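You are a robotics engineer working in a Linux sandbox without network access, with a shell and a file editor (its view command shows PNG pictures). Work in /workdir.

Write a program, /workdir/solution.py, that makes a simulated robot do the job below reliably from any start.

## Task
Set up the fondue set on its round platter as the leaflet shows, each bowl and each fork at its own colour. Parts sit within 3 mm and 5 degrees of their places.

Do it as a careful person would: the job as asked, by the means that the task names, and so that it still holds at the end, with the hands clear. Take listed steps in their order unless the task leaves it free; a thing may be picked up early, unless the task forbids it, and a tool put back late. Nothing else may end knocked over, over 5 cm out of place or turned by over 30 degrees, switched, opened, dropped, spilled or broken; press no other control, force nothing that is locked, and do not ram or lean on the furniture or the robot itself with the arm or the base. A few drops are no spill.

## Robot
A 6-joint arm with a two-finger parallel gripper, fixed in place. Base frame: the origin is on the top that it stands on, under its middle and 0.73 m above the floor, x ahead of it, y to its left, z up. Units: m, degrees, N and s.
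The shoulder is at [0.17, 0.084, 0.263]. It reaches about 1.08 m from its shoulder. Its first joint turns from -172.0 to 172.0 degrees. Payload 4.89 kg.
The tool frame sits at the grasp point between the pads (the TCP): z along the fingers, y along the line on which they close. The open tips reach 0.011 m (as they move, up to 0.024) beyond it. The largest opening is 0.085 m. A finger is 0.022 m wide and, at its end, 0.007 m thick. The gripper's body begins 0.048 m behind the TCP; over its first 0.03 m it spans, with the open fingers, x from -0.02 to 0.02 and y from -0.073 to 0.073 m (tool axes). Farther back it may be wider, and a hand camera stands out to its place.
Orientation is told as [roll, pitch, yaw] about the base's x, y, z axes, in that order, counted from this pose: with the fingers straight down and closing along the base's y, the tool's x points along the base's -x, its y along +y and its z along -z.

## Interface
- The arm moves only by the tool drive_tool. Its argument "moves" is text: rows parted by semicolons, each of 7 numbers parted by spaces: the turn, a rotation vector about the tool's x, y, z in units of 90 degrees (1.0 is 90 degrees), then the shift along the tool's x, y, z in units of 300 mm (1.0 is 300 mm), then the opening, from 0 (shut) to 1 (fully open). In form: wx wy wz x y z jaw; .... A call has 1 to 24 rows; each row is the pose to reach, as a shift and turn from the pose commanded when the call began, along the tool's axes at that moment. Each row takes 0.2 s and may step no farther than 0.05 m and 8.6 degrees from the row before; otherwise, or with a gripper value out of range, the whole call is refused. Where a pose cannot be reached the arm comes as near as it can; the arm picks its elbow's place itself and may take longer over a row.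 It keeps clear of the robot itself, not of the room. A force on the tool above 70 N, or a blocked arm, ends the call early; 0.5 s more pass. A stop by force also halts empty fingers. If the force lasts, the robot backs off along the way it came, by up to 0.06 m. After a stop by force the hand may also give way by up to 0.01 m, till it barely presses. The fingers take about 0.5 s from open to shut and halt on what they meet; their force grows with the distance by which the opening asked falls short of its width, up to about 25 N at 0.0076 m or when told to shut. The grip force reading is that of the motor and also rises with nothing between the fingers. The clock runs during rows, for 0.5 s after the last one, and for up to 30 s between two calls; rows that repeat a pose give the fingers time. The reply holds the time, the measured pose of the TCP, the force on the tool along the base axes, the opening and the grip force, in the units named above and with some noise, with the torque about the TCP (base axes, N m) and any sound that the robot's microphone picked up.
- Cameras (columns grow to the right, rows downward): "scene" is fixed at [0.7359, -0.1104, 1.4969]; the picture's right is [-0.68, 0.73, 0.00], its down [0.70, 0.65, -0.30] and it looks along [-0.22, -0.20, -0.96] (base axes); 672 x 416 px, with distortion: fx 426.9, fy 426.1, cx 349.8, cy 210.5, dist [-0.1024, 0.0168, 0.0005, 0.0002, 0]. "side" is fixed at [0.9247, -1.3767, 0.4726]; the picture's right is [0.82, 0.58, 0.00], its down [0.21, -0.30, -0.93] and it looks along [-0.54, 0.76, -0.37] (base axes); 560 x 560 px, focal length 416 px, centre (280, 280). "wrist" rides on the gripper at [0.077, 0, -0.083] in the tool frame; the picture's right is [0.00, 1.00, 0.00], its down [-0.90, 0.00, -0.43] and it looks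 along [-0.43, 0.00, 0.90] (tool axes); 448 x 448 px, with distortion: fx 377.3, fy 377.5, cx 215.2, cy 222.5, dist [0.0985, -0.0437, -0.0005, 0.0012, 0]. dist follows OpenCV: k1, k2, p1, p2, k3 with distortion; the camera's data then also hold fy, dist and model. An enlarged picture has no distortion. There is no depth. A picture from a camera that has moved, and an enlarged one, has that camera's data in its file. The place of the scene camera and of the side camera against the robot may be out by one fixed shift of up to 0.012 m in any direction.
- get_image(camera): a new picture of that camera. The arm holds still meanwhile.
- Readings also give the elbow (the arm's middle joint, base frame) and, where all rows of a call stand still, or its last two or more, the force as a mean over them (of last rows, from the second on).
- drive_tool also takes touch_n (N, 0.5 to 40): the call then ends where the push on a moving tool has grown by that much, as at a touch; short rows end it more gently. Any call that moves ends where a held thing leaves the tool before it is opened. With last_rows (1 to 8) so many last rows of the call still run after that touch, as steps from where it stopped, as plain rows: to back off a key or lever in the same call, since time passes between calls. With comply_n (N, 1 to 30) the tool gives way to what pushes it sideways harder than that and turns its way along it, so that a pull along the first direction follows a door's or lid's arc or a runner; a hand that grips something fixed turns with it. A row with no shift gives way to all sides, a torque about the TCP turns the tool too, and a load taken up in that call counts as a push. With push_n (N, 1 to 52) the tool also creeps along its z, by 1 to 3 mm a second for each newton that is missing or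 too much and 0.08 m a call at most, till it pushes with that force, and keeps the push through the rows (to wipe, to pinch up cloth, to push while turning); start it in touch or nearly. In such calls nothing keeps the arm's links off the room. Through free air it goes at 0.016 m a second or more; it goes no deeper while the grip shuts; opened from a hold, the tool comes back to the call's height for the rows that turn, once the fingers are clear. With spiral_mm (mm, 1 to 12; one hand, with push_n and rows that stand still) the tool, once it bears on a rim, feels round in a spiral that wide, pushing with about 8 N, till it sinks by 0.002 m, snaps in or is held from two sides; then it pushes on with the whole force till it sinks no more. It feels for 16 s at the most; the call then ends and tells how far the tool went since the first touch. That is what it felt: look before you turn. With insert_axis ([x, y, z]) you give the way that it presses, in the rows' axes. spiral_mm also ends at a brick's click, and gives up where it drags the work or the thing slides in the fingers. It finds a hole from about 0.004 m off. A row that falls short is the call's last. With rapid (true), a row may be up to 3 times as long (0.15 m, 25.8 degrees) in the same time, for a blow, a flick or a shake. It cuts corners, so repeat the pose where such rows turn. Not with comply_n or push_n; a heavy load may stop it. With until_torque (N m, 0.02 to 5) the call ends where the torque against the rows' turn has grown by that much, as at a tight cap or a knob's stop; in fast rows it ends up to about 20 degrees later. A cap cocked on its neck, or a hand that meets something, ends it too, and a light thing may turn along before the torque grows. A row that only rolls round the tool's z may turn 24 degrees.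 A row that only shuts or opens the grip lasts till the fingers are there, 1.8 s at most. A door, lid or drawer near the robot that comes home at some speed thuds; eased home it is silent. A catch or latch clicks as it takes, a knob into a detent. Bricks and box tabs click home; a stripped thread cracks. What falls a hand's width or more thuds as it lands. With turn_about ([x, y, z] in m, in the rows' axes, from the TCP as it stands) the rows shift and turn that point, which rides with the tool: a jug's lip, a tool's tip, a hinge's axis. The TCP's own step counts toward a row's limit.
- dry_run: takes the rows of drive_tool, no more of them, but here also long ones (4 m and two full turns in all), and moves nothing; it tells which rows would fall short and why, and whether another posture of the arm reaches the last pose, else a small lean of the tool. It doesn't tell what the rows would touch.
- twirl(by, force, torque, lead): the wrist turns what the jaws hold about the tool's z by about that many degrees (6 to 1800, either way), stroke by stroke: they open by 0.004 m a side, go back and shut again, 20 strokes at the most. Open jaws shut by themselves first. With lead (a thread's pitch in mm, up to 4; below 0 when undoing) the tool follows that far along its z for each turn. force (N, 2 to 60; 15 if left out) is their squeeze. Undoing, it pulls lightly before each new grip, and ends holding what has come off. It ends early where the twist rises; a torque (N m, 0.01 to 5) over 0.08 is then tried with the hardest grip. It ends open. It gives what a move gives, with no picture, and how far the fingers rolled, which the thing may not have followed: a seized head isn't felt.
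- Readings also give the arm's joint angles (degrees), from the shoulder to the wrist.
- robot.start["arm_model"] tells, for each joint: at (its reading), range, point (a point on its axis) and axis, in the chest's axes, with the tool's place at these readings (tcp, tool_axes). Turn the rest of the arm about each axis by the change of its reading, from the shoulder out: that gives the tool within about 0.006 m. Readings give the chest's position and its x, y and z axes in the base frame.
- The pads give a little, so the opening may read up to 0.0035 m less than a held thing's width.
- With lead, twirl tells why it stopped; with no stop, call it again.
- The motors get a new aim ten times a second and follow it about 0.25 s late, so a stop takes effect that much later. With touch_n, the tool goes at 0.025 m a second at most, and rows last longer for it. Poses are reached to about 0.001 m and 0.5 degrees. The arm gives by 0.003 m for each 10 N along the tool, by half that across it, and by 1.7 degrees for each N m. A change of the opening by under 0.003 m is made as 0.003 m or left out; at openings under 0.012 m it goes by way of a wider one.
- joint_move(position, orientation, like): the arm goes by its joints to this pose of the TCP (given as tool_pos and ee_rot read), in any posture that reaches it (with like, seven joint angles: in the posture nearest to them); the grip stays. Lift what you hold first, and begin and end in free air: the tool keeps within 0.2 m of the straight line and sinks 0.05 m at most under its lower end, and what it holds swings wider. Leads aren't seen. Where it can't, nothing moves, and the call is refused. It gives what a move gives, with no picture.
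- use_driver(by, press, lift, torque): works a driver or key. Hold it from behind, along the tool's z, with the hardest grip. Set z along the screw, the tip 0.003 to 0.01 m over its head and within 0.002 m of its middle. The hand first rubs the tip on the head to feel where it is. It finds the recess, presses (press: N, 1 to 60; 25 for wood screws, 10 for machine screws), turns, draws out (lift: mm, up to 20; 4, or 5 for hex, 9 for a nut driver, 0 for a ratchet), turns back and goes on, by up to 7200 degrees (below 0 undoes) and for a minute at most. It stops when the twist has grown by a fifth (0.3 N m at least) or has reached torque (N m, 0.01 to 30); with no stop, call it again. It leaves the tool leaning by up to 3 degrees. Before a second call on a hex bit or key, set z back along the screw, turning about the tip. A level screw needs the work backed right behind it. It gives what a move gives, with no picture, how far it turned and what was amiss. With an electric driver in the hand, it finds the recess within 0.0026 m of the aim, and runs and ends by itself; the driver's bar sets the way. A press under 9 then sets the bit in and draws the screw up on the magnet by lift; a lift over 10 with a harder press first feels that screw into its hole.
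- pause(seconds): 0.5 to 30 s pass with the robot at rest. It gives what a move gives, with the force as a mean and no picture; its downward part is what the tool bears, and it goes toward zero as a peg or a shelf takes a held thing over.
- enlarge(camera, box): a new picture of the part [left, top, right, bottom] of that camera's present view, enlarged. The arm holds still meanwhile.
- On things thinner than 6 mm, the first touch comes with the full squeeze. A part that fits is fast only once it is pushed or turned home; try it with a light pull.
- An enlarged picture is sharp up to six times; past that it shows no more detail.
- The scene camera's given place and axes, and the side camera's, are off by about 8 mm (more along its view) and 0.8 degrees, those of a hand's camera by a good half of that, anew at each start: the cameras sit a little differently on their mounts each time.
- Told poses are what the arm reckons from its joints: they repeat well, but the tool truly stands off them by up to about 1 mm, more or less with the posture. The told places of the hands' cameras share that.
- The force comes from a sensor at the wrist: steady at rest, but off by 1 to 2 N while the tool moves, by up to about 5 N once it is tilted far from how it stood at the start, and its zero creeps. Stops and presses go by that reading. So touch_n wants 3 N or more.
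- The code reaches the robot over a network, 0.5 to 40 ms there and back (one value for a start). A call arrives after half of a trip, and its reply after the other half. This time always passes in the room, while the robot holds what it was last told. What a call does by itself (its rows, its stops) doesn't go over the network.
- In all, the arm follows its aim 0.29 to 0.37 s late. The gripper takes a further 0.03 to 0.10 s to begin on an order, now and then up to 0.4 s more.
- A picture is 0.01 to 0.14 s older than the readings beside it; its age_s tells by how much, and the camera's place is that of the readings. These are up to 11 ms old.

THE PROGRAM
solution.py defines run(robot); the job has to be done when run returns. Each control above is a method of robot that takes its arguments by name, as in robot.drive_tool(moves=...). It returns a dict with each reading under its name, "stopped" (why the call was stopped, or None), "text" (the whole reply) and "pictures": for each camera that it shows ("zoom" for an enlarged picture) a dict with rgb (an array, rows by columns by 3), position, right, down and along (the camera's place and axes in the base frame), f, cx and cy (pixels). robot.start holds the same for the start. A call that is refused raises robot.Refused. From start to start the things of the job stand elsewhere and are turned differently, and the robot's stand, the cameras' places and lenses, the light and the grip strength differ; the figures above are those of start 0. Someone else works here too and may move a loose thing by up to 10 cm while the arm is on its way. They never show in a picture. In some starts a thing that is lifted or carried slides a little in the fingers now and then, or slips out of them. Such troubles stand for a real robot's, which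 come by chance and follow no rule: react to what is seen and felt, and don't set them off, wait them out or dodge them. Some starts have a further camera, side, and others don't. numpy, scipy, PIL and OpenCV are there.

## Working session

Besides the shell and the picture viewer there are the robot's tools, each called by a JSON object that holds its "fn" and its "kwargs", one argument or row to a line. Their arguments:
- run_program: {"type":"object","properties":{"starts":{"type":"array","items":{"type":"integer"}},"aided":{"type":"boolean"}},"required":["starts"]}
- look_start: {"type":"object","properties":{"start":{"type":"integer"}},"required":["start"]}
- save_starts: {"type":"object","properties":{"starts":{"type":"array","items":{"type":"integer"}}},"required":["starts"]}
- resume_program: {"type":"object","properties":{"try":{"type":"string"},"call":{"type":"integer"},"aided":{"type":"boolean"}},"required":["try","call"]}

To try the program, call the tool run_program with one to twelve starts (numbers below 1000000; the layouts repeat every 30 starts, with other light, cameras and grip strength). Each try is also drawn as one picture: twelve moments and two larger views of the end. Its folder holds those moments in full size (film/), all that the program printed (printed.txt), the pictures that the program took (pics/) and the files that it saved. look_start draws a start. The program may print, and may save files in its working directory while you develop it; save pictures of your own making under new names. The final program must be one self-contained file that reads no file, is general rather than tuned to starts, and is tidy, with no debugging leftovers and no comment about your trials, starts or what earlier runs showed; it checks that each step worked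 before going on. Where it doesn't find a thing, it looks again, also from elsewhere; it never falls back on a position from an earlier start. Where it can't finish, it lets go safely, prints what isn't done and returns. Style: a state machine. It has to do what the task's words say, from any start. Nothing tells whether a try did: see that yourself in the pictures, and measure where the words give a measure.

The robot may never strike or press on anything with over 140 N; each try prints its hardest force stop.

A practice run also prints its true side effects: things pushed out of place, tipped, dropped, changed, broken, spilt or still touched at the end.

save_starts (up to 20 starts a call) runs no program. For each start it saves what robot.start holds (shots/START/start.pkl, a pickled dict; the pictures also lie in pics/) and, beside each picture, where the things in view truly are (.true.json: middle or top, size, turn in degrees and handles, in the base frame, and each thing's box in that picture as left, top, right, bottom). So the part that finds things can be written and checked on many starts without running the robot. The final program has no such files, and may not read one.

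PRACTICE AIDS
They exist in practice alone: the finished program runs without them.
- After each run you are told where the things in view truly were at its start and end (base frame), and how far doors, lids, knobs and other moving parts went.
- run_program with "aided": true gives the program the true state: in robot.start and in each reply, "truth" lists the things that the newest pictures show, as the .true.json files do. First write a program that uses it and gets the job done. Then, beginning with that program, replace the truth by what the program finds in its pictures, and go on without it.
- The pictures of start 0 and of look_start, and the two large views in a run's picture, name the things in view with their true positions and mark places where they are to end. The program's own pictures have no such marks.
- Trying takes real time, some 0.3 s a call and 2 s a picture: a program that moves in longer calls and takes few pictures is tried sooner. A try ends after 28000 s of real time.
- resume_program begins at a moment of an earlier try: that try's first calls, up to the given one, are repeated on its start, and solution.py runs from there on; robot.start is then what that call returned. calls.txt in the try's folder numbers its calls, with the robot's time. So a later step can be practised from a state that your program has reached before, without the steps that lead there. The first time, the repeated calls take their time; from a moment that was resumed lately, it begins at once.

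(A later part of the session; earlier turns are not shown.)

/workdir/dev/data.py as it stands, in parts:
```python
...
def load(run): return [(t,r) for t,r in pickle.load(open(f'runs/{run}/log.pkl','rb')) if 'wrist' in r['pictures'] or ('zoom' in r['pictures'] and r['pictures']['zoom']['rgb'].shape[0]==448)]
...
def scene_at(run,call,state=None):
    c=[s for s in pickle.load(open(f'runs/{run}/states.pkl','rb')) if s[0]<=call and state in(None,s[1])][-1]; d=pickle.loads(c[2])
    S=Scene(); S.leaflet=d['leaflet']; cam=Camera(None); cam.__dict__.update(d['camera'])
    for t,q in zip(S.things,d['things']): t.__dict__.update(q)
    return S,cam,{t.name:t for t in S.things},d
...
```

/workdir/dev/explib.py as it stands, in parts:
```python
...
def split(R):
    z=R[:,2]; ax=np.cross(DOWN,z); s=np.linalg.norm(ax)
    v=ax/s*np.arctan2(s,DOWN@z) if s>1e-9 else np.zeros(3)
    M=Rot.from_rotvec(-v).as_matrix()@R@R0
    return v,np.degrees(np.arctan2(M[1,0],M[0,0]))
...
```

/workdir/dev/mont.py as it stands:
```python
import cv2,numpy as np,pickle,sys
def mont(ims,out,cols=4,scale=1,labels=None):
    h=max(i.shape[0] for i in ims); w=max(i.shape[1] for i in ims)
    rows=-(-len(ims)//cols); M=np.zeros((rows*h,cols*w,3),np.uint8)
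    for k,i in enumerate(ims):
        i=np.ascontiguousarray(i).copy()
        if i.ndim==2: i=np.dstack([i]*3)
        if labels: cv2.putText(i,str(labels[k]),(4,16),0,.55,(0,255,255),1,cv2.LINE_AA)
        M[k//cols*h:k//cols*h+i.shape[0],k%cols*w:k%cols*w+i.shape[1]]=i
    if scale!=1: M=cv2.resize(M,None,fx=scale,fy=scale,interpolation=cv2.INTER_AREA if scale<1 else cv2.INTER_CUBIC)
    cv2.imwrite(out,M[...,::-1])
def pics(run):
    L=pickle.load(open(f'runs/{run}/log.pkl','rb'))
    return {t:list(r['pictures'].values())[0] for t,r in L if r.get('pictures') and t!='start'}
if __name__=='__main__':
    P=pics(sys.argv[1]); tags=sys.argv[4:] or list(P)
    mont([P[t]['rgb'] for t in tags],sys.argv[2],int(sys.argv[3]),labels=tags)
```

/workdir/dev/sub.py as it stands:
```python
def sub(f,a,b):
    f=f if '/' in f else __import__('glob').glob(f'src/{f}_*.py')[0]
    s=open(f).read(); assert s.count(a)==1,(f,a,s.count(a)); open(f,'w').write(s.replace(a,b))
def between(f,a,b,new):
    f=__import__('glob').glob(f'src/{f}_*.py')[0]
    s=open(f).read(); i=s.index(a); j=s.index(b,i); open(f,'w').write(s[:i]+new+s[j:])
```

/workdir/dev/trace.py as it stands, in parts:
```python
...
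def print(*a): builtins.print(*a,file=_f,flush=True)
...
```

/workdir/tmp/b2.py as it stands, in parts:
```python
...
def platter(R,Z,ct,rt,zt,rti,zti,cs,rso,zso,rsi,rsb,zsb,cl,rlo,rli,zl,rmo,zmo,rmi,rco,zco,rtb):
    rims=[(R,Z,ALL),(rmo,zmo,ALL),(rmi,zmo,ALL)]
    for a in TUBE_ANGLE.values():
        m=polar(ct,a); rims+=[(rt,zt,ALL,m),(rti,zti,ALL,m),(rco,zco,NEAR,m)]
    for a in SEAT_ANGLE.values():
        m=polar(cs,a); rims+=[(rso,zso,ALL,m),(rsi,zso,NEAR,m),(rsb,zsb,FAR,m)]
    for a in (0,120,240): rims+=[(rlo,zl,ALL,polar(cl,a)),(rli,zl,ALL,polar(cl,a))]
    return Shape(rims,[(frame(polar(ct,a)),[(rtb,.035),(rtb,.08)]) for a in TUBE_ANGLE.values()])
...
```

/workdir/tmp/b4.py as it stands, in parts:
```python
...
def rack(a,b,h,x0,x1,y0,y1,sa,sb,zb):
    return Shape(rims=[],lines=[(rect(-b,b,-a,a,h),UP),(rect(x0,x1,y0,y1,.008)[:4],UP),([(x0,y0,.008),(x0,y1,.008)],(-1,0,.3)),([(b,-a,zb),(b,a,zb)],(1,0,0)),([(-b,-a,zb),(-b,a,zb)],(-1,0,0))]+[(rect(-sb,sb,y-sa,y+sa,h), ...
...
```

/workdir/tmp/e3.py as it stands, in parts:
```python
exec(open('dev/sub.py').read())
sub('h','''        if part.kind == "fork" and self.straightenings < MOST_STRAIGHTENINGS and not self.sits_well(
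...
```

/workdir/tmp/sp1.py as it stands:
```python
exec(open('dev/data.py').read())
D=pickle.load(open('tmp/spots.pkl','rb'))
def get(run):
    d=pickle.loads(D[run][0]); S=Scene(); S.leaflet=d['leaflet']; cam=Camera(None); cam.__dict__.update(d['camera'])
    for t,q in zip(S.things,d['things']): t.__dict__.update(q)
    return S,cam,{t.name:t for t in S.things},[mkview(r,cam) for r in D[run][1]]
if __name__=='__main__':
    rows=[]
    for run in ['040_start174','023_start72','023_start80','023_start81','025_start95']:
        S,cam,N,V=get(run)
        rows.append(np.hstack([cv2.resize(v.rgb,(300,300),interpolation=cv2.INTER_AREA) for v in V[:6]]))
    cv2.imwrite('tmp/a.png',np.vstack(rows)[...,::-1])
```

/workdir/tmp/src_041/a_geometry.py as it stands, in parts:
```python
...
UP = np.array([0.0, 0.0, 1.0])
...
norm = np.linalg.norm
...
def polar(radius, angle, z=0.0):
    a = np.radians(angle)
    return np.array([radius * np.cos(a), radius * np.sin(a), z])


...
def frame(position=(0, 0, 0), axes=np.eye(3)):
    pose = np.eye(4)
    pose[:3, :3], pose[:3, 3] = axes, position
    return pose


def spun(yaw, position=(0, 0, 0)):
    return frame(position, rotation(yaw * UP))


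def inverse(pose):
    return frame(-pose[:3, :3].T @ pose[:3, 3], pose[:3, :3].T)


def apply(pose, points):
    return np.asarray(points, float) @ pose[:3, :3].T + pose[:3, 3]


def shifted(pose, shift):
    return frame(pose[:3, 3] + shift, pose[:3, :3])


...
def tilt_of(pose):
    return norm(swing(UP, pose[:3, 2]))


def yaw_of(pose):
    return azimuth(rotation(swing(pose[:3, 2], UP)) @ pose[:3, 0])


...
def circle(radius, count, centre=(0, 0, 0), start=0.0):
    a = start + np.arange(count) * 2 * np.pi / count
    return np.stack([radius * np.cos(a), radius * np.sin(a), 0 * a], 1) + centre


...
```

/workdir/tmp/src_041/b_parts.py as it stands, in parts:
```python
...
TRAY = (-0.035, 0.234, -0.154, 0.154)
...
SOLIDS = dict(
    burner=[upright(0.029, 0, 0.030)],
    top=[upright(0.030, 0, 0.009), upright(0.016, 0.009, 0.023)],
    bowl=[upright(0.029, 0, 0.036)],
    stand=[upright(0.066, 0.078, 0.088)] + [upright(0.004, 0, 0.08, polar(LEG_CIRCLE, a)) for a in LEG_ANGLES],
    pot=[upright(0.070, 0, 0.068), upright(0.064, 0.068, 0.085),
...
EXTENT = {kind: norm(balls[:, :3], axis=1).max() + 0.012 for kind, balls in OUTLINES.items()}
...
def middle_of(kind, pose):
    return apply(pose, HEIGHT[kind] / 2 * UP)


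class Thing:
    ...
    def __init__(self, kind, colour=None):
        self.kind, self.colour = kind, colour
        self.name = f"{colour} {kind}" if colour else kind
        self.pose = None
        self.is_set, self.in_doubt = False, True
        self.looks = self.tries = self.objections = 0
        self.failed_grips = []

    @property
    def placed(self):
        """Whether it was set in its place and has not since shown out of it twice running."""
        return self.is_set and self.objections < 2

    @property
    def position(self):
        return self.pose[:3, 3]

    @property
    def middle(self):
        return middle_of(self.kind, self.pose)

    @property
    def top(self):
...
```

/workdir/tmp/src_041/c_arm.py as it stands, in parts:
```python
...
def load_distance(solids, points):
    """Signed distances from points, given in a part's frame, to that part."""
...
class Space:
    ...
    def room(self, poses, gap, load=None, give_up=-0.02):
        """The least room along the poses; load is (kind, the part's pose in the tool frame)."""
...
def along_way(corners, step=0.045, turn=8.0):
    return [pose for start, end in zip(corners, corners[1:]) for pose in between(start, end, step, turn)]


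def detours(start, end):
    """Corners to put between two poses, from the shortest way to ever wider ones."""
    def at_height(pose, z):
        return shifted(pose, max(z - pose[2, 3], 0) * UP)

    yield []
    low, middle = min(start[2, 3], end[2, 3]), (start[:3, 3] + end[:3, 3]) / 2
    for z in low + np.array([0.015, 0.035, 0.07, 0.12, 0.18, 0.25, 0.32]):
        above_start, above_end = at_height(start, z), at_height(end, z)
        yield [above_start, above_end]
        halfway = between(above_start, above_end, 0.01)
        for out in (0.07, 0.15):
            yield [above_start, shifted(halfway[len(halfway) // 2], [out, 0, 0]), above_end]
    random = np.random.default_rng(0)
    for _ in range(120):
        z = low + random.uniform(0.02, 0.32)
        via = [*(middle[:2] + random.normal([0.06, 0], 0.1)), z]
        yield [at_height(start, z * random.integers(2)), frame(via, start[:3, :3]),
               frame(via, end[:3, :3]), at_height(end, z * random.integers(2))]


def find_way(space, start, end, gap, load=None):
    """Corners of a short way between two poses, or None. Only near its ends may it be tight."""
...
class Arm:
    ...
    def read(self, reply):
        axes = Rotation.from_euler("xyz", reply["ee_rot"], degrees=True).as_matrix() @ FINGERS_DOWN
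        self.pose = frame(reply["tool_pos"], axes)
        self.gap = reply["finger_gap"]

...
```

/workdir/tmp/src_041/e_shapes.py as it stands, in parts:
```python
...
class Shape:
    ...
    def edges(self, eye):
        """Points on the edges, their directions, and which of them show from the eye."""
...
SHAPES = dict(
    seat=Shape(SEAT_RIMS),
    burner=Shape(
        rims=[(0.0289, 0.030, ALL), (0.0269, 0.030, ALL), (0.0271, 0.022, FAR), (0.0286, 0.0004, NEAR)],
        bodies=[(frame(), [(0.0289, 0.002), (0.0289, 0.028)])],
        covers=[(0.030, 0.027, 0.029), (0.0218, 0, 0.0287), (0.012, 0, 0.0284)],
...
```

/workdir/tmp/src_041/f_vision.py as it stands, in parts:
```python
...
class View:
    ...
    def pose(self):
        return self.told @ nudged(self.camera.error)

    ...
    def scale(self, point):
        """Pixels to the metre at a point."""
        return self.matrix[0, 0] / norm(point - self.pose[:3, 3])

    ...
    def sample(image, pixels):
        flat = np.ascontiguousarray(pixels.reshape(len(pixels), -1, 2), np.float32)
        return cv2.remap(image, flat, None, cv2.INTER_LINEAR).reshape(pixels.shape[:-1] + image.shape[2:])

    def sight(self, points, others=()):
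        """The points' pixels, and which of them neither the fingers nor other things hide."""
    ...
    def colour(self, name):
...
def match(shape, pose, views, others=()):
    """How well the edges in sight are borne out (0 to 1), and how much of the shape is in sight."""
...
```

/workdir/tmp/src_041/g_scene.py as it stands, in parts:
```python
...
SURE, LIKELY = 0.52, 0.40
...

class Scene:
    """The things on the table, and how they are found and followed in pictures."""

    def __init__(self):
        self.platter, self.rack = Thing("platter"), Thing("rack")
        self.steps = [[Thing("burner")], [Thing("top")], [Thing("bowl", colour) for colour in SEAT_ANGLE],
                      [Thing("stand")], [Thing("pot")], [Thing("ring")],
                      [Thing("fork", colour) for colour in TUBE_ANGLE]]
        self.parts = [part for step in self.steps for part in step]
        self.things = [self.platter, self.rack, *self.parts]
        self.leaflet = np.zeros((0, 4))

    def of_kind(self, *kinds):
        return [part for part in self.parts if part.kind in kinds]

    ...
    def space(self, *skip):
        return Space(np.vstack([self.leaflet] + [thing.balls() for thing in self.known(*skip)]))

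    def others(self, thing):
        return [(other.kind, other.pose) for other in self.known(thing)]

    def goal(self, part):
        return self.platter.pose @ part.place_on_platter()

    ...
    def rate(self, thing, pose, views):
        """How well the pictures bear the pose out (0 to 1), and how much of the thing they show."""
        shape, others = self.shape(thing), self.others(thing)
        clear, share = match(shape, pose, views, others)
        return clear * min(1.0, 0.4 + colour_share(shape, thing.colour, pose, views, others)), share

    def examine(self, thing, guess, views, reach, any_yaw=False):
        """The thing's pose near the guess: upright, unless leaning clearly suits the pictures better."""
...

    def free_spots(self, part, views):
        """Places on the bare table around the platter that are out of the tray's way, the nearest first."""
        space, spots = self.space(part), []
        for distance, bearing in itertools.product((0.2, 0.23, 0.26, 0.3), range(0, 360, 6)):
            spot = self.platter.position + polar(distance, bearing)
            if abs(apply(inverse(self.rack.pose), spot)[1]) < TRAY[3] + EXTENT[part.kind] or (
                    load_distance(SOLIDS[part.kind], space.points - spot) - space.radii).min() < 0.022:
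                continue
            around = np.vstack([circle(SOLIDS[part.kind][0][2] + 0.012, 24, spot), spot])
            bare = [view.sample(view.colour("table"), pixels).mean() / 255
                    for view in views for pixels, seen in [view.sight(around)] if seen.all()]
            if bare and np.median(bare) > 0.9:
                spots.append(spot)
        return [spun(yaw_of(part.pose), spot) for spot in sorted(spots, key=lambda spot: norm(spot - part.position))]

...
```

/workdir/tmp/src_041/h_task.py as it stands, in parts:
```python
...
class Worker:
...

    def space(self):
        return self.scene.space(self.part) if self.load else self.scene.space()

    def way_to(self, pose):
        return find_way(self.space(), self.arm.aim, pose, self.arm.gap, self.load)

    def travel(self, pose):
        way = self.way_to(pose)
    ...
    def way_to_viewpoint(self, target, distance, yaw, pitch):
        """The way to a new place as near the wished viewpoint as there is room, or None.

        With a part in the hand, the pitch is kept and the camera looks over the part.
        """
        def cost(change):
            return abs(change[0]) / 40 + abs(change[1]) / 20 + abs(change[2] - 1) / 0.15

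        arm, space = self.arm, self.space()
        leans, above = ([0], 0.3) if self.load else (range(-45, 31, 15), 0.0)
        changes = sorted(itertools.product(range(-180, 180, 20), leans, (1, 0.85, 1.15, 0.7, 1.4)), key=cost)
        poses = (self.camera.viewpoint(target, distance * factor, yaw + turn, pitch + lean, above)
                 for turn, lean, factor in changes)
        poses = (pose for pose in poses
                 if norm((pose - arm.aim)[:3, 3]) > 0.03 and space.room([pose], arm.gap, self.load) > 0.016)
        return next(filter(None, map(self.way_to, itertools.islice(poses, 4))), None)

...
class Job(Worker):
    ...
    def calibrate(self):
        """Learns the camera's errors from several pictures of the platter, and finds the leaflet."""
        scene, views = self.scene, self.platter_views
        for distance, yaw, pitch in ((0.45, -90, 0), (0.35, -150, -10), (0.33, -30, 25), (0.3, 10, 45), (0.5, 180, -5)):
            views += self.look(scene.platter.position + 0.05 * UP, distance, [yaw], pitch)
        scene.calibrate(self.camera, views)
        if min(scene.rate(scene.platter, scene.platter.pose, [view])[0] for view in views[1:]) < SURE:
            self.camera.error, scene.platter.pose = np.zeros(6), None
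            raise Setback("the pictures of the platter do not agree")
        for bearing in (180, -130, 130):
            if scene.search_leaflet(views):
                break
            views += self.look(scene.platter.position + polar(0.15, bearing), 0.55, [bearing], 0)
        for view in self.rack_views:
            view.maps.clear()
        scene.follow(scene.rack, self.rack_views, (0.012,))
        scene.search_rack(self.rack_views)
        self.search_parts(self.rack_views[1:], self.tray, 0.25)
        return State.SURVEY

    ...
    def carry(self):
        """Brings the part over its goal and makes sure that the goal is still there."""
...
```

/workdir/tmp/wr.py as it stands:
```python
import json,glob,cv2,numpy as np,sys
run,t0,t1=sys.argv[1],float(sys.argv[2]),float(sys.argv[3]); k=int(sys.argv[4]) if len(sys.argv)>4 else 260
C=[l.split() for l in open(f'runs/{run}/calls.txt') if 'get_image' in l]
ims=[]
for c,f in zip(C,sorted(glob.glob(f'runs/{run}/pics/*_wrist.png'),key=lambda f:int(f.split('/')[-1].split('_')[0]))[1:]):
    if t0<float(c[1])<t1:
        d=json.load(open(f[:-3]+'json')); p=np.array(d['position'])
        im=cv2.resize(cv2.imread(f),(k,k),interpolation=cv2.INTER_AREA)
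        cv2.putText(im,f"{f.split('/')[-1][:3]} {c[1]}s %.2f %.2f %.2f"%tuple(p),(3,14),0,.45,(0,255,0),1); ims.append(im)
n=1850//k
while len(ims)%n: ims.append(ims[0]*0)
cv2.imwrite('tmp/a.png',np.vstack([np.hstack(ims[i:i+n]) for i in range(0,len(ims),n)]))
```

View /workdir/tmp/a.png

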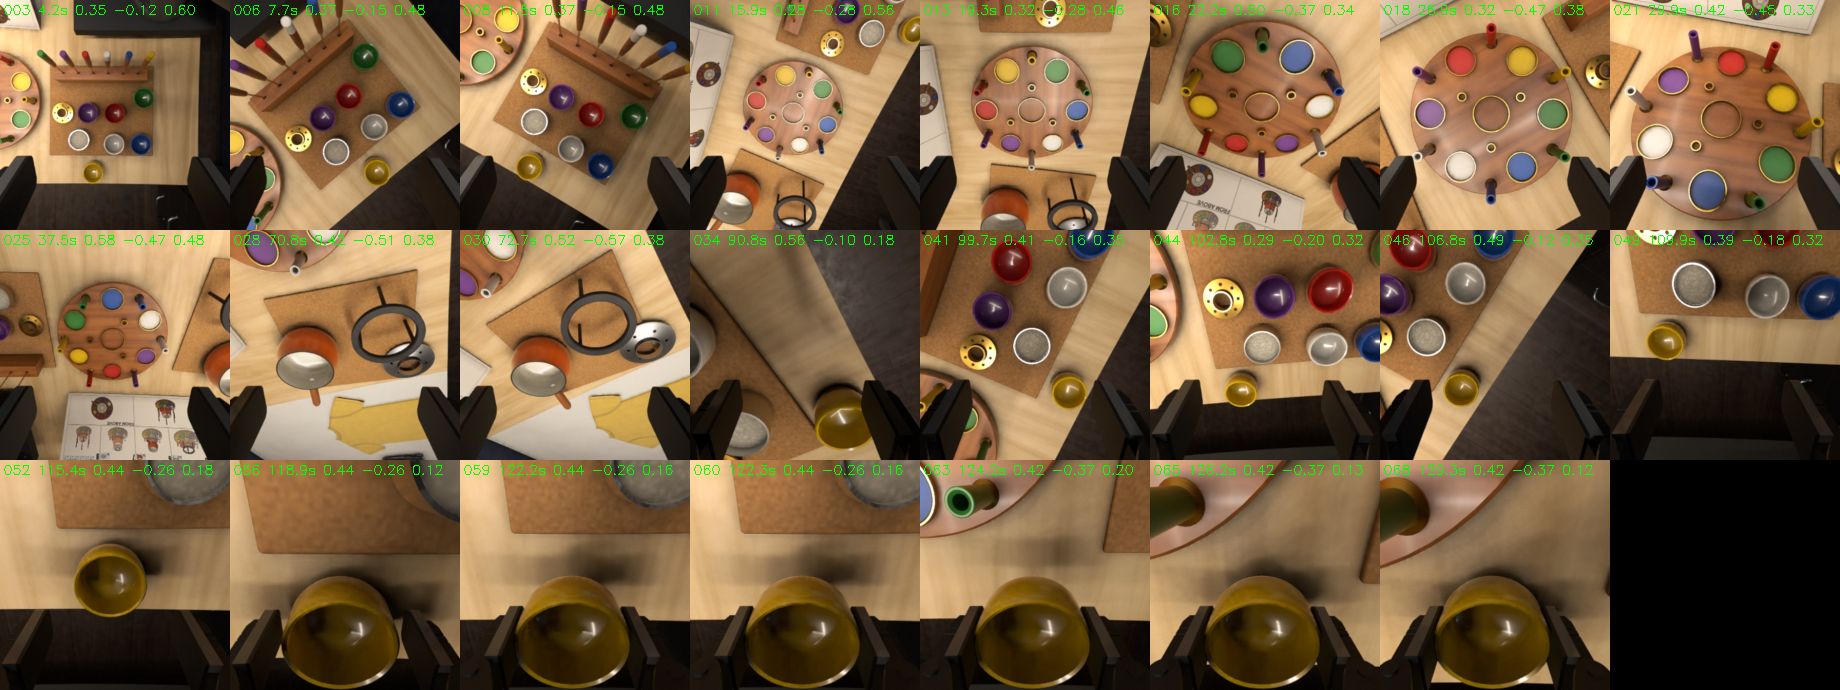

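```bash
cd /workdir && python3 tmp/wr.py 041_start191 298 485 230
```

```text
(no output)
```

View /workdir/tmp/a.png

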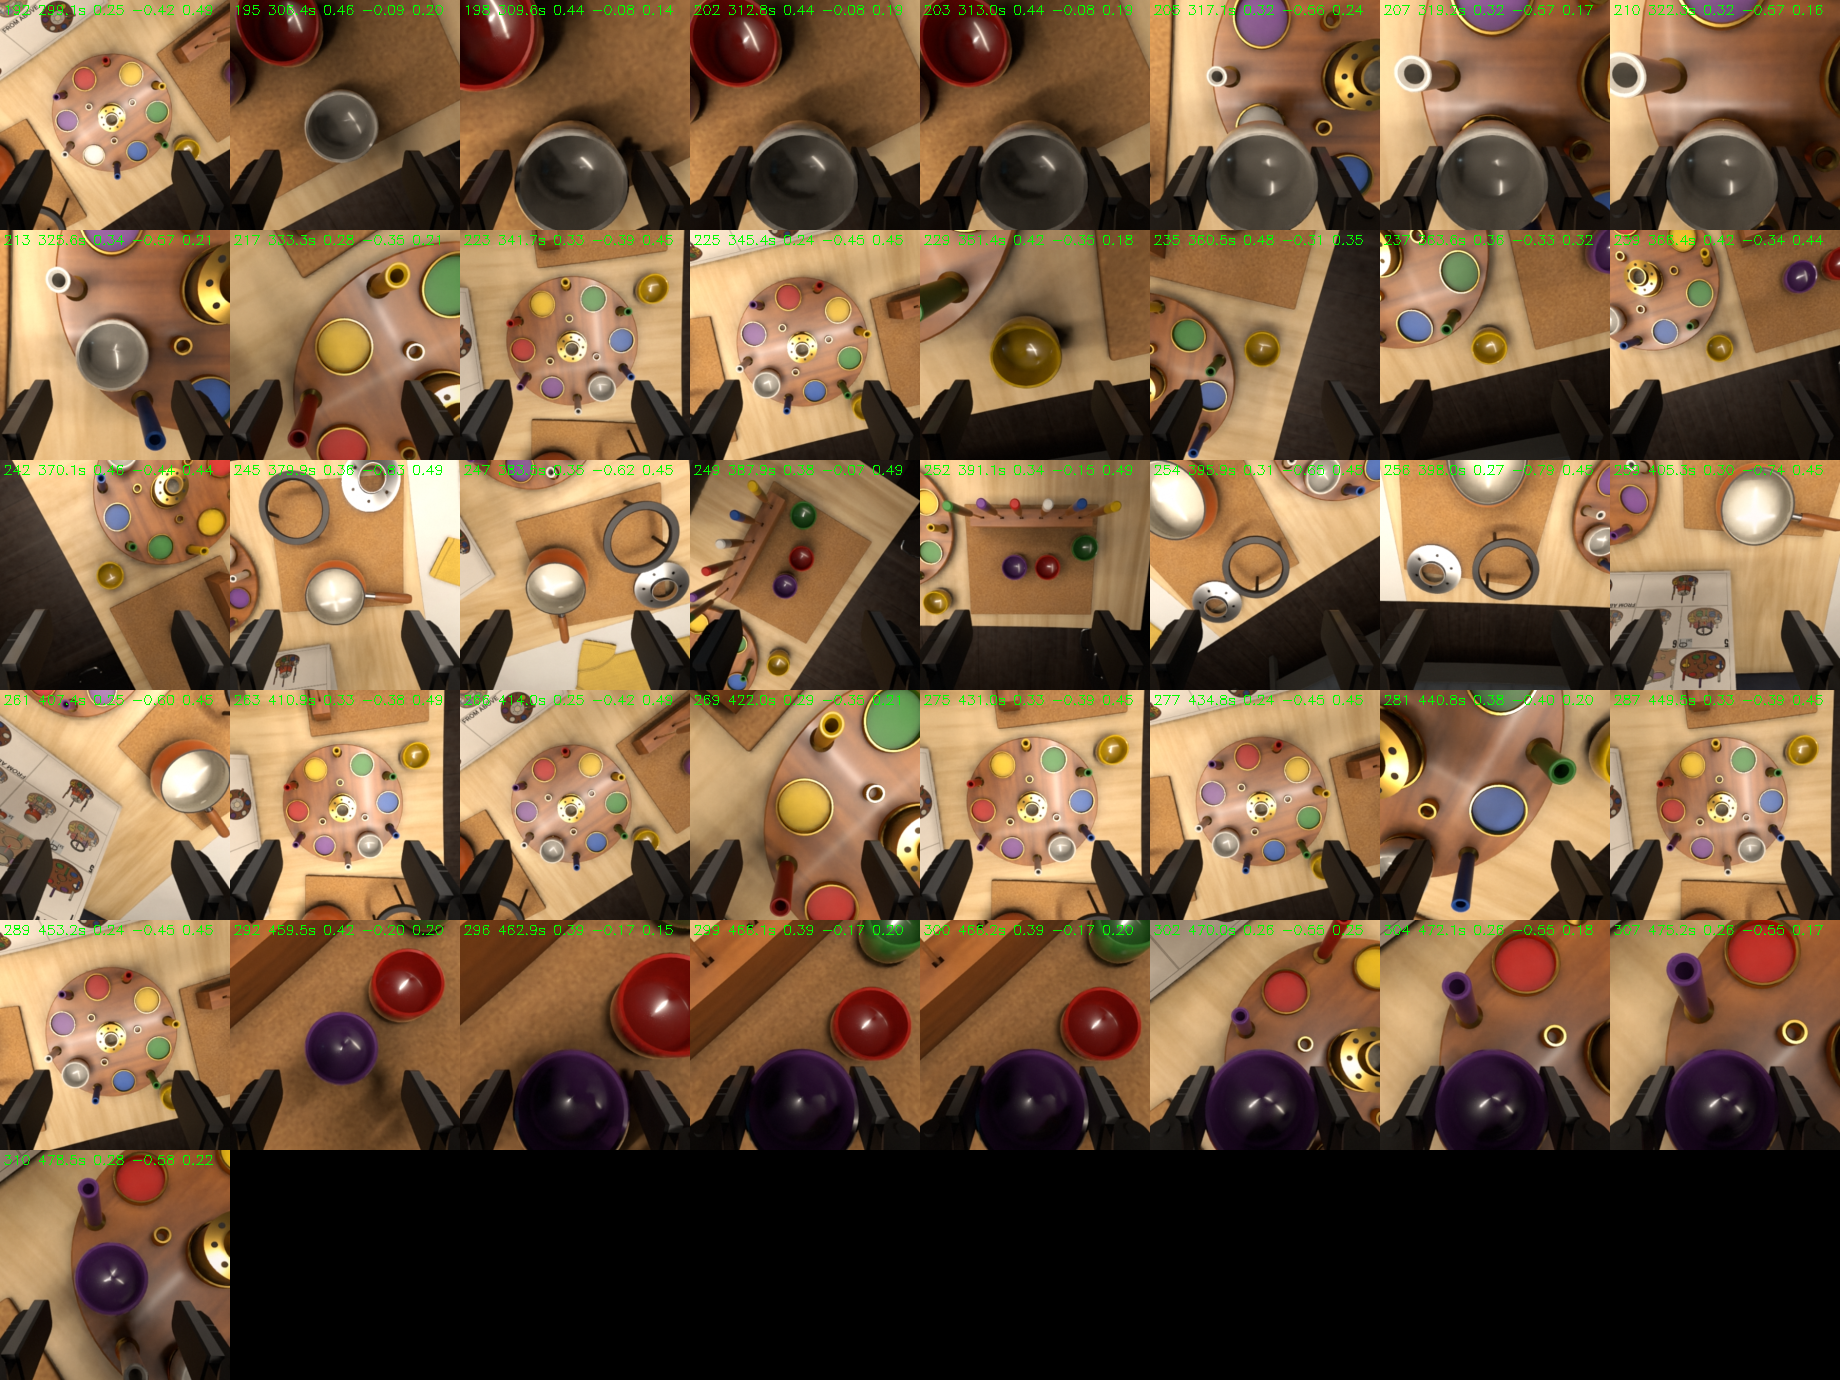

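```bash
cd /workdir && cat dev/trace.py; cat > tmp/mkcarry.py <<'E'
exec(open('dev/data.py').read())
out=[]
for d in sorted(glob.glob('runs/03[168]_start*')):
    run=d.split('/')[1]
    sts=pickle.load(open(f'runs/{run}/states.pkl','rb'))
    for a,b in zip(sts,sts[1:]):
        if a[1]=='CARRY' and b[1] in('LOWER','INSERT'): out.append((run,a[0],a[2],b[2]))
pickle.dump(out,open('tmp/carry.pkl','wb')); print(len(out), pickle.loads(out[0][2]).keys())
E
python3 tmp/mkcarry.py
```

```text
# ---- development tracing (not part of the final program)
import pickle,time,builtins,traceback
_f=open('trace.txt','w')
def print(*a): builtins.print(*a,file=_f,flush=True)
np.set_printoptions(suppress=True,linewidth=200)
NAMES={'burner':'spirit burner','top':'burner top','stand':'iron pot stand','pot':'fondue pot','ring':'splash ring','platter':'fondue platter'}
TH=dict(burner=.03,top=.023,bowl=.036,stand=.088,pot=.085,ring=.028,fork=.23,platter=.082)
def tname(t): return NAMES.get(t.kind) or (f'{t.colour} sauce bowl' if t.kind=='bowl' else f'{t.colour} fondue fork')
class Spy:
    def __init__(s,r): s.r=r; s.start=r.start; s.Refused=r.Refused; s.log=[]; s.truth={}; s.tag=''; s.n=0; s.job=None; s.t=0; s.states=[]
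    def __getattr__(s,n):
        def f(**k):
            rep=getattr(s.r,n)(**k); s.n+=1; s.t=rep.get('time_s',s.t)
            for t in rep.get('truth',[]): s.truth[t['name']]=t
            if rep.get('pictures'): s.log.append((f'{s.n}_{s.tag}',dict(rep,tool=s.job.arm.pose,gap=s.job.arm.gap)))
            if rep['stopped'] and 'as much as was asked' not in rep['stopped']: print('   STOP',s.n,rep['stopped'][:100],rep.get('force'),rep.get('tool_pos'),rep.get('finger_gap'))
            for k in rep:
                if 'heard' in k or 'leant' in k or 'out of reach' in k: print('   NOTE',s.n,k,str(rep[k])[:100])
            return rep
        return f
def terr(r,t):
    q=r.truth.get(tname(t))
    if q is None or t.pose is None: return ''
    sym=SYMMETRY[t.kind]
    return f"[vs truth {((apply(t.pose,[.048*(t.kind=='pot'),0,TH[t.kind]/2])-q['centre'])*1000).round(1)} y{wrap(yaw_of(t.pose)-q['yaw'],sym) if sym else 0:.1f} t{q['tilt']}]"
def snapshot(job):
    d={k:v for k,v in job.__dict__.items() if k not in('step','robot','arm','scene','camera','part','rack_views','platter_views','part_views')}
    return pickle.dumps(dict(job=d,things=[dict(t.__dict__) for t in job.scene.things],leaflet=job.scene.leaflet,camera=dict(job.camera.__dict__),part=job.part and job.part.name,aim=job.arm.aim,opening=job.arm.opening,nviews=(len(job.rack_views),len(job.platter_views))))
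def restore(job,blob):
    d=pickle.loads(blob); job.__dict__.update(d['job']); job.scene.leaflet=d['leaflet']; job.camera.__dict__.update(d['camera']); job.arm.aim=d['aim']; job.arm.opening=d['opening']
    for t,q in zip(job.scene.things,d['things']):
        t.__dict__.update(q); t.is_set=q.get('placed',t.is_set)
        if t.name==d['part']: job.part=t
    v=job.picture(); job.rack_views=[v]*d['nviews'][0]; job.platter_views=[v]*d['nviews'][1]
RESUME=None
def run(robot):
    r=Spy(robot); job=r.job=Job(r); step=job.step
    def traced(state):
        r.tag=(job.part.name+'_' if job.part else '')+state.name; n0=r.n; c0=time.process_time(); r.states.append((r.n,state.name,snapshot(job)))
        nxt=step(state); p=job.part; s=''
        if p is not None and p.pose is not None and state.name not in('SURVEY',):
            s=f"{p.name} {(p.position*1000).round(1)} t{tilt_of(p.pose):.1f} gap {job.arm.gap*1000:.1f} {terr(r,p)}"
            if state.name in('LOWER','CHECK') and job.spot is None: s+=f" err {(job.errors(p)*[1000,1000,1,1]).round(1)} placed {p.placed}"
            if state.name in('APPROACH','CARRY'): l,y=lean_and_yaw(job.arm.aim); s+=f" lean {l[:2].round()} yaw {y:.0f}"
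        if state.name in('SURVEY','CALIBRATE'): s='doubt: '+', '.join(t.name for t in job.scene.things if t.in_doubt)
        if state.name=='CALIBRATE': s+=f" cam {(job.camera.error[:3]*1000).round(1)} {np.degrees(job.camera.error[3:]).round(2)} leaflet {len(job.scene.leaflet)} {terr(r,job.scene.platter)}"
        if 'RACK' in state.name and job.scene.rack.pose is not None: s=f"rack {(job.scene.rack.position*1000).round()} yaw {yaw_of(job.scene.rack.pose):.1f} pulled {job.pulled:.3f}"
        print(f"{n0:4d} {state.name:9s} cpu{time.process_time()-c0:4.1f} {s}")
        return nxt
    job.step=traced
    try:
        if RESUME:
            r.n=RESUME[0]; restore(job,RESUME[2]); state=State[RESUME[1]]
            while state is not State.DONE and r.n<RESUME[0]+RESUME[3]: state=job.step(state)
        else: job.run()
    except Exception: print(traceback.format_exc()); builtins.print(traceback.format_exc()[-600:])
    finally:
        pickle.dump(r.log,open('log.pkl','wb')); pickle.dump(r.states,open('states.pkl','wb'))
        builtins.print('undone:',[p.name for p in job.scene.parts if not p.placed],'setbacks',job.setbacks,'calls',r.n,'t',r.t)
675 dict_keys(['job', 'things', 'leaflet', 'camera', 'part', 'aim', 'opening', 'nviews'])
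```

```bash
cd /workdir && cat > tmp/carry1.py <<'E'
exec(open('dev/data.py').read())
C=pickle.load(open('tmp/carry.pkl','rb'))
def case(c):
    d=pickle.loads(c[2]); e=pickle.loads(c[3]); S=Scene(); S.leaflet=d['leaflet']
    for t,q in zip(S.things,d['things']): t.__dict__.update(q); t.is_set=q.get('placed',t.is_set)
    p=[t for t in S.things if t.name==d['part']][0]
    return S,p,d['aim'],e['aim'],d['job']['held_gap'],(p.kind,d['job']['in_hand'])
def stats(way,start,load):
    P=np.array([middle_of(load[0],q@load[1]) for q in along_way([start,*way],.01)] ); B=np.array([(q@load[1])[2,3] for q in along_way([start,*way],.01)])
    return P[:,0].max(),max(P[0,0],P[-1,0]),B.max(),B.mean(),norm(np.diff(P,axis=0),axis=1).sum()
if __name__=='__main__':
    R={}
    for c in C:
        S,p,a,b,gap,load=case(c)
        w=find_way(S.space(p),a,b,gap,load)
        if w is None: print('none',c[:2],p.name); continue
        if w: R.setdefault(p.kind,[]).append((*stats(w,a,load),len(w)))
    for k,v in R.items():
        v=np.array(v); print(k,len(v),'out>2cm',(v[:,0]>v[:,1]+.02).sum(),'x>.53',(v[:,0]>.53).sum(),'x>.56',(v[:,0]>.56).sum(),'maxx',v[:,0].max().round(3),'peak z',np.percentile(v[:,2],[10,50,90,100]).round(3),'mean z',v[:,3].mean().round(3),'len',v[:,4].mean().round(2),'corners',np.bincount(v[:,5].astype(int)))
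E
time timeout 570 python3 tmp/carry1.py
```

```text
burner 46 out>2cm 2 x>.53 3 x>.56 0 maxx 0.547 peak z [0.08 0.1  0.12 0.12] mean z 0.094 len 0.31 corners [ 0 13  9 24]
top 43 out>2cm 1 x>.53 2 x>.56 0 maxx 0.538 peak z [0.08 0.12 0.13 0.13] mean z 0.088 len 0.24 corners [ 0 33  3  7]
bowl 245 out>2cm 95 x>.53 44 x>.56 35 maxx 0.609 peak z [0.08 0.1  0.12 0.28] mean z 0.094 len 0.44 corners [  0  25  17 191  12]
stand 37 out>2cm 15 x>.53 1 x>.56 0 maxx 0.545 peak z [0.1 0.1 0.1 0.1] mean z 0.092 len 0.37 corners [ 0  2 11 24]
pot 41 out>2cm 9 x>.53 0 x>.56 0 maxx 0.429 peak z [0.18 0.18 0.18 0.19] mean z 0.13 len 0.35 corners [ 0 36  4  1]
ring 36 out>2cm 5 x>.53 2 x>.56 0 maxx 0.54 peak z [0.26 0.26 0.26 0.26] mean z 0.164 len 0.52 corners [ 0 13 16  7]
fork 227 out>2cm 67 x>.53 6 x>.56 0 maxx 0.557 peak z [0.1  0.12 0.26 0.27] mean z 0.156 len 0.51 corners [  0  60   2 126  39]
real	1m11.940s
user	1m12.032s
sys	0m0.066s
```

```bash
cd /workdir && python3 - <<'E'
exec(open('dev/sub.py').read())
sub('c','''    """Corners to put between two poses, from the shortest way to ever wider ones."""''','''    """Corners to put between two poses: first ever higher ways, then those that bend out toward the table's edge."""''')
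sub('c','''    for z in low + np.array([0.015, 0.035, 0.07, 0.12, 0.18, 0.25, 0.32]):
        above_start, above_end = at_height(start, z), at_height(end, z)
        yield [above_start, above_end]
        halfway = between(above_start, above_end, 0.01)
        for out in (0.07, 0.15):
            yield [above_start, shifted(halfway[len(halfway) // 2], [out, 0, 0]), above_end]
''','''    ways = itertools.product((0.015, 0.035, 0.05, 0.07, 0.09, 0.12, 0.18, 0.25, 0.32), (0, 0.035, 0.07, 0.15))
    for rise, out in sorted(ways, key=lambda way: way[0] + 3 * way[1]):
        above_start, above_end = at_height(start, low + rise), at_height(end, low + rise)
        halfway = between(above_start, above_end, 0.01)
        bend = [shifted(halfway[len(halfway) // 2], [out, 0, 0])] if out else []
        yield [above_start, *bend, above_end]
''')
E
time timeout 570 python3 tmp/carry1.py
```

```text
burner 46 out>2cm 0 x>.53 2 x>.56 0 maxx 0.537 peak z [0.08 0.1  0.12 0.12] mean z 0.09 len 0.3 corners [ 0 13 11 22]
top 43 out>2cm 0 x>.53 2 x>.56 0 maxx 0.538 peak z [0.08 0.12 0.13 0.13] mean z 0.089 len 0.24 corners [ 0 33 10]
bowl 245 out>2cm 5 x>.53 6 x>.56 0 maxx 0.546 peak z [0.08 0.1  0.3  0.3 ] mean z 0.116 len 0.47 corners [  0  25  61 143  16]
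stand 37 out>2cm 0 x>.53 0 x>.56 0 maxx 0.502 peak z [0.1  0.1  0.1  0.12] mean z 0.098 len 0.33 corners [ 0  2 13 22]
pot 41 out>2cm 8 x>.53 0 x>.56 0 maxx 0.357 peak z [0.18 0.18 0.18 0.19] mean z 0.131 len 0.35 corners [ 0 36  5]
ring 36 out>2cm 1 x>.53 0 x>.56 0 maxx 0.509 peak z [0.26 0.26 0.26 0.26] mean z 0.166 len 0.51 corners [ 0 13 21  2]
fork 227 out>2cm 11 x>.53 0 x>.56 0 maxx 0.478 peak z [0.1  0.26 0.33 0.33] mean z 0.178 len 0.55 corners [  0  60   2 164   1]
real	1m19.111s
user	1m19.197s
sys	0m0.063s
```

```bash
cd /workdir && python3 - <<'E'
exec(open('dev/sub.py').read())
between('c','def detours(start, end):','def find_way(','''def detours(start, end, limit):
    """Corners to put between two poses, from the shortest way to ever wider ones; none is ahead of the limit."""
    def at_height(pose, z):
        return shifted(pose, max(z - pose[2, 3], 0) * UP)

    yield []
    low, middle = min(start[2, 3], end[2, 3]), (start[:3, 3] + end[:3, 3]) / 2
    bends = [out for out in (0.035, 0.07, 0.11, 0.15) if middle[0] + out < limit]
    ways = itertools.product((0.015, 0.035, 0.05, 0.07, 0.12, 0.18, 0.25, 0.32), [0, *bends])
    for rise, out in sorted(ways, key=lambda way: way[0] + way[1] / 2):
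        above_start, above_end = at_height(start, low + rise), at_height(end, low + rise)
        halfway = between(above_start, above_end, 0.01)
        bend = [shifted(halfway[len(halfway) // 2], [out, 0, 0])] if out else []
        yield [above_start, *bend, above_end]
    random = np.random.default_rng(0)
    for _ in range(120):
        z = low + random.uniform(0.02, 0.32)
        via = np.minimum([*(middle[:2] + random.normal([0.06, 0], 0.1)), z], [limit, np.inf, np.inf])
        yield [at_height(start, z * random.integers(2)), frame(via, start[:3, :3]),
               frame(via, end[:3, :3]), at_height(end, z * random.integers(2))]


''')
E
sed -n '/^def detours/,/^# ---/p' src/c_arm.py; cat dev/sub.py
```

```text
def detours(start, end, limit):
    """Corners to put between two poses, from the shortest way to ever wider ones; none is ahead of the limit."""
    def at_height(pose, z):
        return shifted(pose, max(z - pose[2, 3], 0) * UP)

    yield []
    low, middle = min(start[2, 3], end[2, 3]), (start[:3, 3] + end[:3, 3]) / 2
    bends = [out for out in (0.035, 0.07, 0.11, 0.15) if middle[0] + out < limit]
    ways = itertools.product((0.015, 0.035, 0.05, 0.07, 0.12, 0.18, 0.25, 0.32), [0, *bends])
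    for rise, out in sorted(ways, key=lambda way: way[0] + way[1] / 2):
        above_start, above_end = at_height(start, low + rise), at_height(end, low + rise)
        halfway = between(above_start, above_end, 0.01)
        bend = [shifted(halfway[len(halfway) // 2], [out, 0, 0])] if out else []
        yield [above_start, *bend, above_end]
    random = np.random.default_rng(0)
    for _ in range(120):
        z = low + random.uniform(0.02, 0.32)
        via = np.minimum([*(middle[:2] + random.normal([0.06, 0], 0.1)), z], [limit, np.inf, np.inf])
        yield [at_height(start, z * random.integers(2)), frame(via, start[:3, :3]),
               frame(via, end[:3, :3]), at_height(end, z * random.integers(2))]


def find_way(space, start, end, gap, load=None):
    """Corners of a short way between two poses, or None. Only near its ends may it be tight."""
    ends = [(pose[:3, 3], max(space.room([pose], gap, load), -0.03)) for pose in (start, end)]
    if ends[1][1] < 0:
        return None
    for wanted in (0.014, 0.004):
        for vias in detours(start, end):
            corners = [start]
            for pose in vias + [end]:
                if not np.allclose(pose, corners[-1], atol=1e-4):
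                    corners.append(pose)
            if all(max(space.room([pose], gap, load), -0.03)
                   >= min(wanted, *(room - 0.002 + 15 * wanted * norm(pose[:3, 3] - at) for at, room in ends))
                   for pose in along_way(corners, 0.015, 5.0)):
                return corners[1:]
    return None


# ------------------------------------------------------------------ driving the arm
def sub(f,a,b):
    f=f if '/' in f else __import__('glob').glob(f'src/{f}_*.py')[0]
    s=open(f).read(); assert s.count(a)==1,(f,a,s.count(a)); open(f,'w').write(s.replace(a,b))
def between(f,a,b,new):
    f=__import__('glob').glob(f'src/{f}_*.py')[0]
    s=open(f).read(); i=s.index(a); j=s.index(b,i); open(f,'w').write(s[:i]+new+s[j:])
```

```bash
cd /workdir && python3 - <<'E'
exec(open('dev/sub.py').read())
sub('c','def find_way(space, start, end, gap, load=None):','def find_way(space, start, end, gap, load, limit):')
sub('c','for vias in detours(start, end):','for vias in detours(start, end, limit):')
sub('g','''class Scene:
''','''def is_bare_table(spot, radius, views):
    around = np.vstack([circle(radius, 24, spot), spot])
    shares = [view.sample(view.colour("table"), pixels).mean() / 255
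              for view in views for pixels, seen in [view.sight(around)] if seen.all()]
    return bool(shares) and np.median(shares) > 0.9


class Scene:
''')
sub('g','''        self.leaflet = np.zeros((0, 4))
''','''        self.leaflet, self.table_edge = np.zeros((0, 4)), np.inf
''')
between('g','    def free_spots(','        return [spun(yaw_of(part.pose), spot)','''    def search_edge(self, views):
        """Notes how far ahead of the platter the pictures show the table."""
        spots = (self.platter.position + [ahead, aside, 0]
                 for ahead, aside in itertools.product(np.arange(0.15, 0.4, 0.01), (-0.08, 0, 0.08)))
        self.table_edge = max((spot[0] + 0.005 for spot in spots if is_bare_table(spot, 0.005, views)), default=np.inf)

    def free_spots(self, part, views):
        """Places on the bare table around the platter that are out of the tray's way, the nearest first."""
        space, spots = self.space(part), []
        for distance, bearing in itertools.product((0.2, 0.23, 0.26, 0.3), range(0, 360, 6)):
            spot = self.platter.position + polar(distance, bearing)
            if abs(apply(inverse(self.rack.pose), spot)[1]) < TRAY[3] + EXTENT[part.kind] or (
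                    load_distance(SOLIDS[part.kind], space.points - spot) - space.radii).min() < 0.022:
                continue
            if is_bare_table(spot, SOLIDS[part.kind][0][2] + 0.012, views):
                spots.append(spot)
''')
sub('h','''    def space(self):
''','''    @property
    def limit(self):
        """How far ahead the hand may stray: a held part is kept well over the table."""
        return self.scene.table_edge - 0.075 if self.load else np.inf

    def space(self):
''')
sub('h','pose, self.arm.gap, self.load)\n\n    def travel','pose, self.arm.gap, self.load, self.limit)\n\n    def travel')
sub('h','''        poses = (pose for pose in poses
                 if norm((pose - arm.aim)[:3, 3]) > 0.03 and space.room([pose], arm.gap, self.load) > 0.016)
''','''        poses = (pose for pose in poses if norm((pose - arm.aim)[:3, 3]) > 0.03 and pose[0, 3] < self.limit
                 and space.room([pose], arm.gap, self.load) > 0.016)
''')
sub('h','''        for view in self.rack_views:
''','''        scene.search_edge(views)
        for view in self.rack_views:
''')
E
cat > tmp/sp6.py <<'E'
__name__='x'
exec(open('tmp/sp1.py').read())
E={}
for run in D:
    S,cam,N,V=get(run); S.search_edge(V); E[run]=S.table_edge; print(run[9:],int(run[9:])%30,'%.3f'%S.table_edge,end=' | ',flush=True)
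pickle.dump(E,open('tmp/edges.pkl','wb'))
E
python3 tmp/sp6.py
sed -i "s/w=find_way(S.space(p),a,b,gap,load)/w=find_way(S.space(p),a,b,gap,load,pickle.load(open('tmp\/edges.pkl','rb'))[c[0]]-.075)/" tmp/carry1.py; echo; timeout 400 python3 tmp/carry1.py
```

```text
72 12 0.512 | 73 13 0.564 | 74 14 0.566 | 75 15 0.565 | 77 17 0.565 | 78 18 0.563 | 79 19 0.563 | 80 20 0.511 | 81 21 0.570 | 82 22 0.564 | 83 23 0.568 | 104 14 0.565 | 106 16 0.565 | 107 17 0.566 | 109 19 0.562 | 61 1 0.511 | 84 24 0.519 | 85 25 0.564 | 86 26 0.567 | 88 28 0.567 | 89 29 0.564 | 90 0 0.564 | 100 10 0.563 | 117 27 0.561 | 137 17 0.566 | 91 1 0.510 | 92 2 0.518 | 93 3 0.564 | 94 4 0.563 | 95 5 0.567 | 96 6 0.514 | 97 7 0.513 | 98 8 0.514 | 99 9 0.563 | 121 1 0.510 | 122 2 0.518 | 123 3 0.566 | 124 4 0.564 | 125 5 0.566 | 126 6 0.514 | 127 7 0.513 | 128 8 0.515 | 129 9 0.562 | 130 10 0.561 | 131 11 0.567 | 132 12 0.513 | 146 26 0.567 | 147 27 0.561 | 148 28 0.558 | 149 29 0.563 | 150 0 0.564 | 151 1 0.513 | 152 2 0.519 | 153 3 0.565 | 154 4 0.564 | 155 5 0.565 | 156 6 0.515 | 157 7 0.514 | 158 8 0.513 | 159 9 0.563 | 160 10 0.562 | 161 11 0.567 | 162 12 0.512 | 163 13 0.564 | 164 14 0.565 | 165 15 0.565 | 166 16 0.569 | 167 17 0.565 | 168 18 0.563 | 169 19 0.566 | 174 24 0.519 | 
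burner 46 out>2cm 0 x>.53 2 x>.56 0 maxx 0.537 peak z [0.08 0.1  0.12 0.12] mean z 0.089 len 0.29 corners [ 0 13  9 24]
top 43 out>2cm 0 x>.53 2 x>.56 0 maxx 0.538 peak z [0.08 0.12 0.13 0.13] mean z 0.088 len 0.24 corners [ 0 33  3  7]
bowl 245 out>2cm 19 x>.53 6 x>.56 0 maxx 0.546 peak z [0.08 0.1  0.1  0.27] mean z 0.092 len 0.41 corners [  0  25  56 138  26]
stand 37 out>2cm 0 x>.53 0 x>.56 0 maxx 0.502 peak z [0.1 0.1 0.1 0.1] mean z 0.095 len 0.33 corners [ 0  2 12 23]
pot 41 out>2cm 9 x>.53 0 x>.56 0 maxx 0.391 peak z [0.18 0.18 0.18 0.19] mean z 0.13 len 0.35 corners [ 0 36  4  1]
ring 36 out>2cm 1 x>.53 0 x>.56 0 maxx 0.501 peak z [0.26 0.26 0.26 0.28] mean z 0.167 len 0.51 corners [ 0 13 18  5]
fork 227 out>2cm 35 x>.53 0 x>.56 0 maxx 0.481 peak z [0.1  0.26 0.26 0.33] mean z 0.167 len 0.52 corners [  0  60   2 136  29]
```

```bash
cd /workdir; cat > tmp/seat1.py <<'E'
exec(open('dev/data.py').read())
R=dict(bare=[],full=[])
for d in sorted(glob.glob('runs/038_start*'))+sorted(glob.glob('runs/036_start*'))[:6]:
    run=d.split('/')[1]
    sts=pickle.load(open(f'runs/{run}/states.pkl','rb'))
    for a,b in zip(sts,sts[1:]):
        if a[1] not in('CHECK','SURVEY','CALIBRATE') or b[0]==a[0]: continue
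        S,cam,N,dd=scene_at(run,b[0],b[1])
        if S.platter.pose is None or (a[1]=='CHECK' and 'fork' in (pickle.loads(a[2])['part'] or '')and np.random.rand()<.8): continue
        V=views(run,cam,a[0]+1,b[0])[-2:]
        for p in S.of_kind('bowl'):
            g=S.goal(p); seat=frame(g[:3,3]*[1,1,0])
            if not V or match(SHAPES['seat'],seat,V)[1]<.5: continue
            occupied=p.pose is not None and norm((p.position-g[:3,3])[:2])<.01
            pose=S.examine(p,p.pose if occupied else g,V,.008)
            r,sh=S.rate(p,pose,V)
            if r>LIKELY and sh>.2: R['full' if occupied else 'bare'].append((r,match(SHAPES['bowl'],pose,V,S.others(p))[0],match(SHAPES['seat'],seat,V)[0],tilt_of(pose),len(V),V[0].scale(g[:3,3])))
pickle.dump(R,open('tmp/seat.pkl','wb'))
for k,v in R.items():
    v=np.array(v); print(k,len(v)); print(np.percentile(np.c_[v,v[:,2]-v[:,1]],[0,1,5,50,95,99,100],axis=0).T)
E
time timeout 575 python3 tmp/seat1.py
```

```text
bare 313
[[   0.4     0.41    0.43    0.55    0.76    0.81    0.85]
 [   0.4     0.41    0.43    0.55    0.76    0.82    0.85]
 [   0.67    0.73    0.78    0.88    0.92    0.93    0.93]
 [   0.      0.      0.     15.5    36.22   45.5    47.72]
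 [   1.      1.      1.      1.      2.      2.      2.  ]
 [ 656.95  677.26  692.29 1481.9  1800.35 1857.4  2168.19]
 [  -0.14    0.01    0.1     0.31    0.44    0.46    0.51]]
full 881
[[   0.44    0.55    0.67    0.82    0.89    0.9     0.91]
 [   0.48    0.56    0.68    0.82    0.89    0.9     0.91]
 [   0.05    0.1     0.15    0.38    0.61    0.69    0.76]
 [   0.      0.      0.      0.      0.01    0.01   17.22]
 [   1.      1.      1.      2.      2.      2.      2.  ]
 [ 642.14  675.94  767.25  885.81 1937.79 1992.46 2037.38]
 [  -0.78   -0.69   -0.6    -0.43   -0.25   -0.19   -0.11]]
real	4m12.798s
user	4m9.743s
sys	0m3.597s
```

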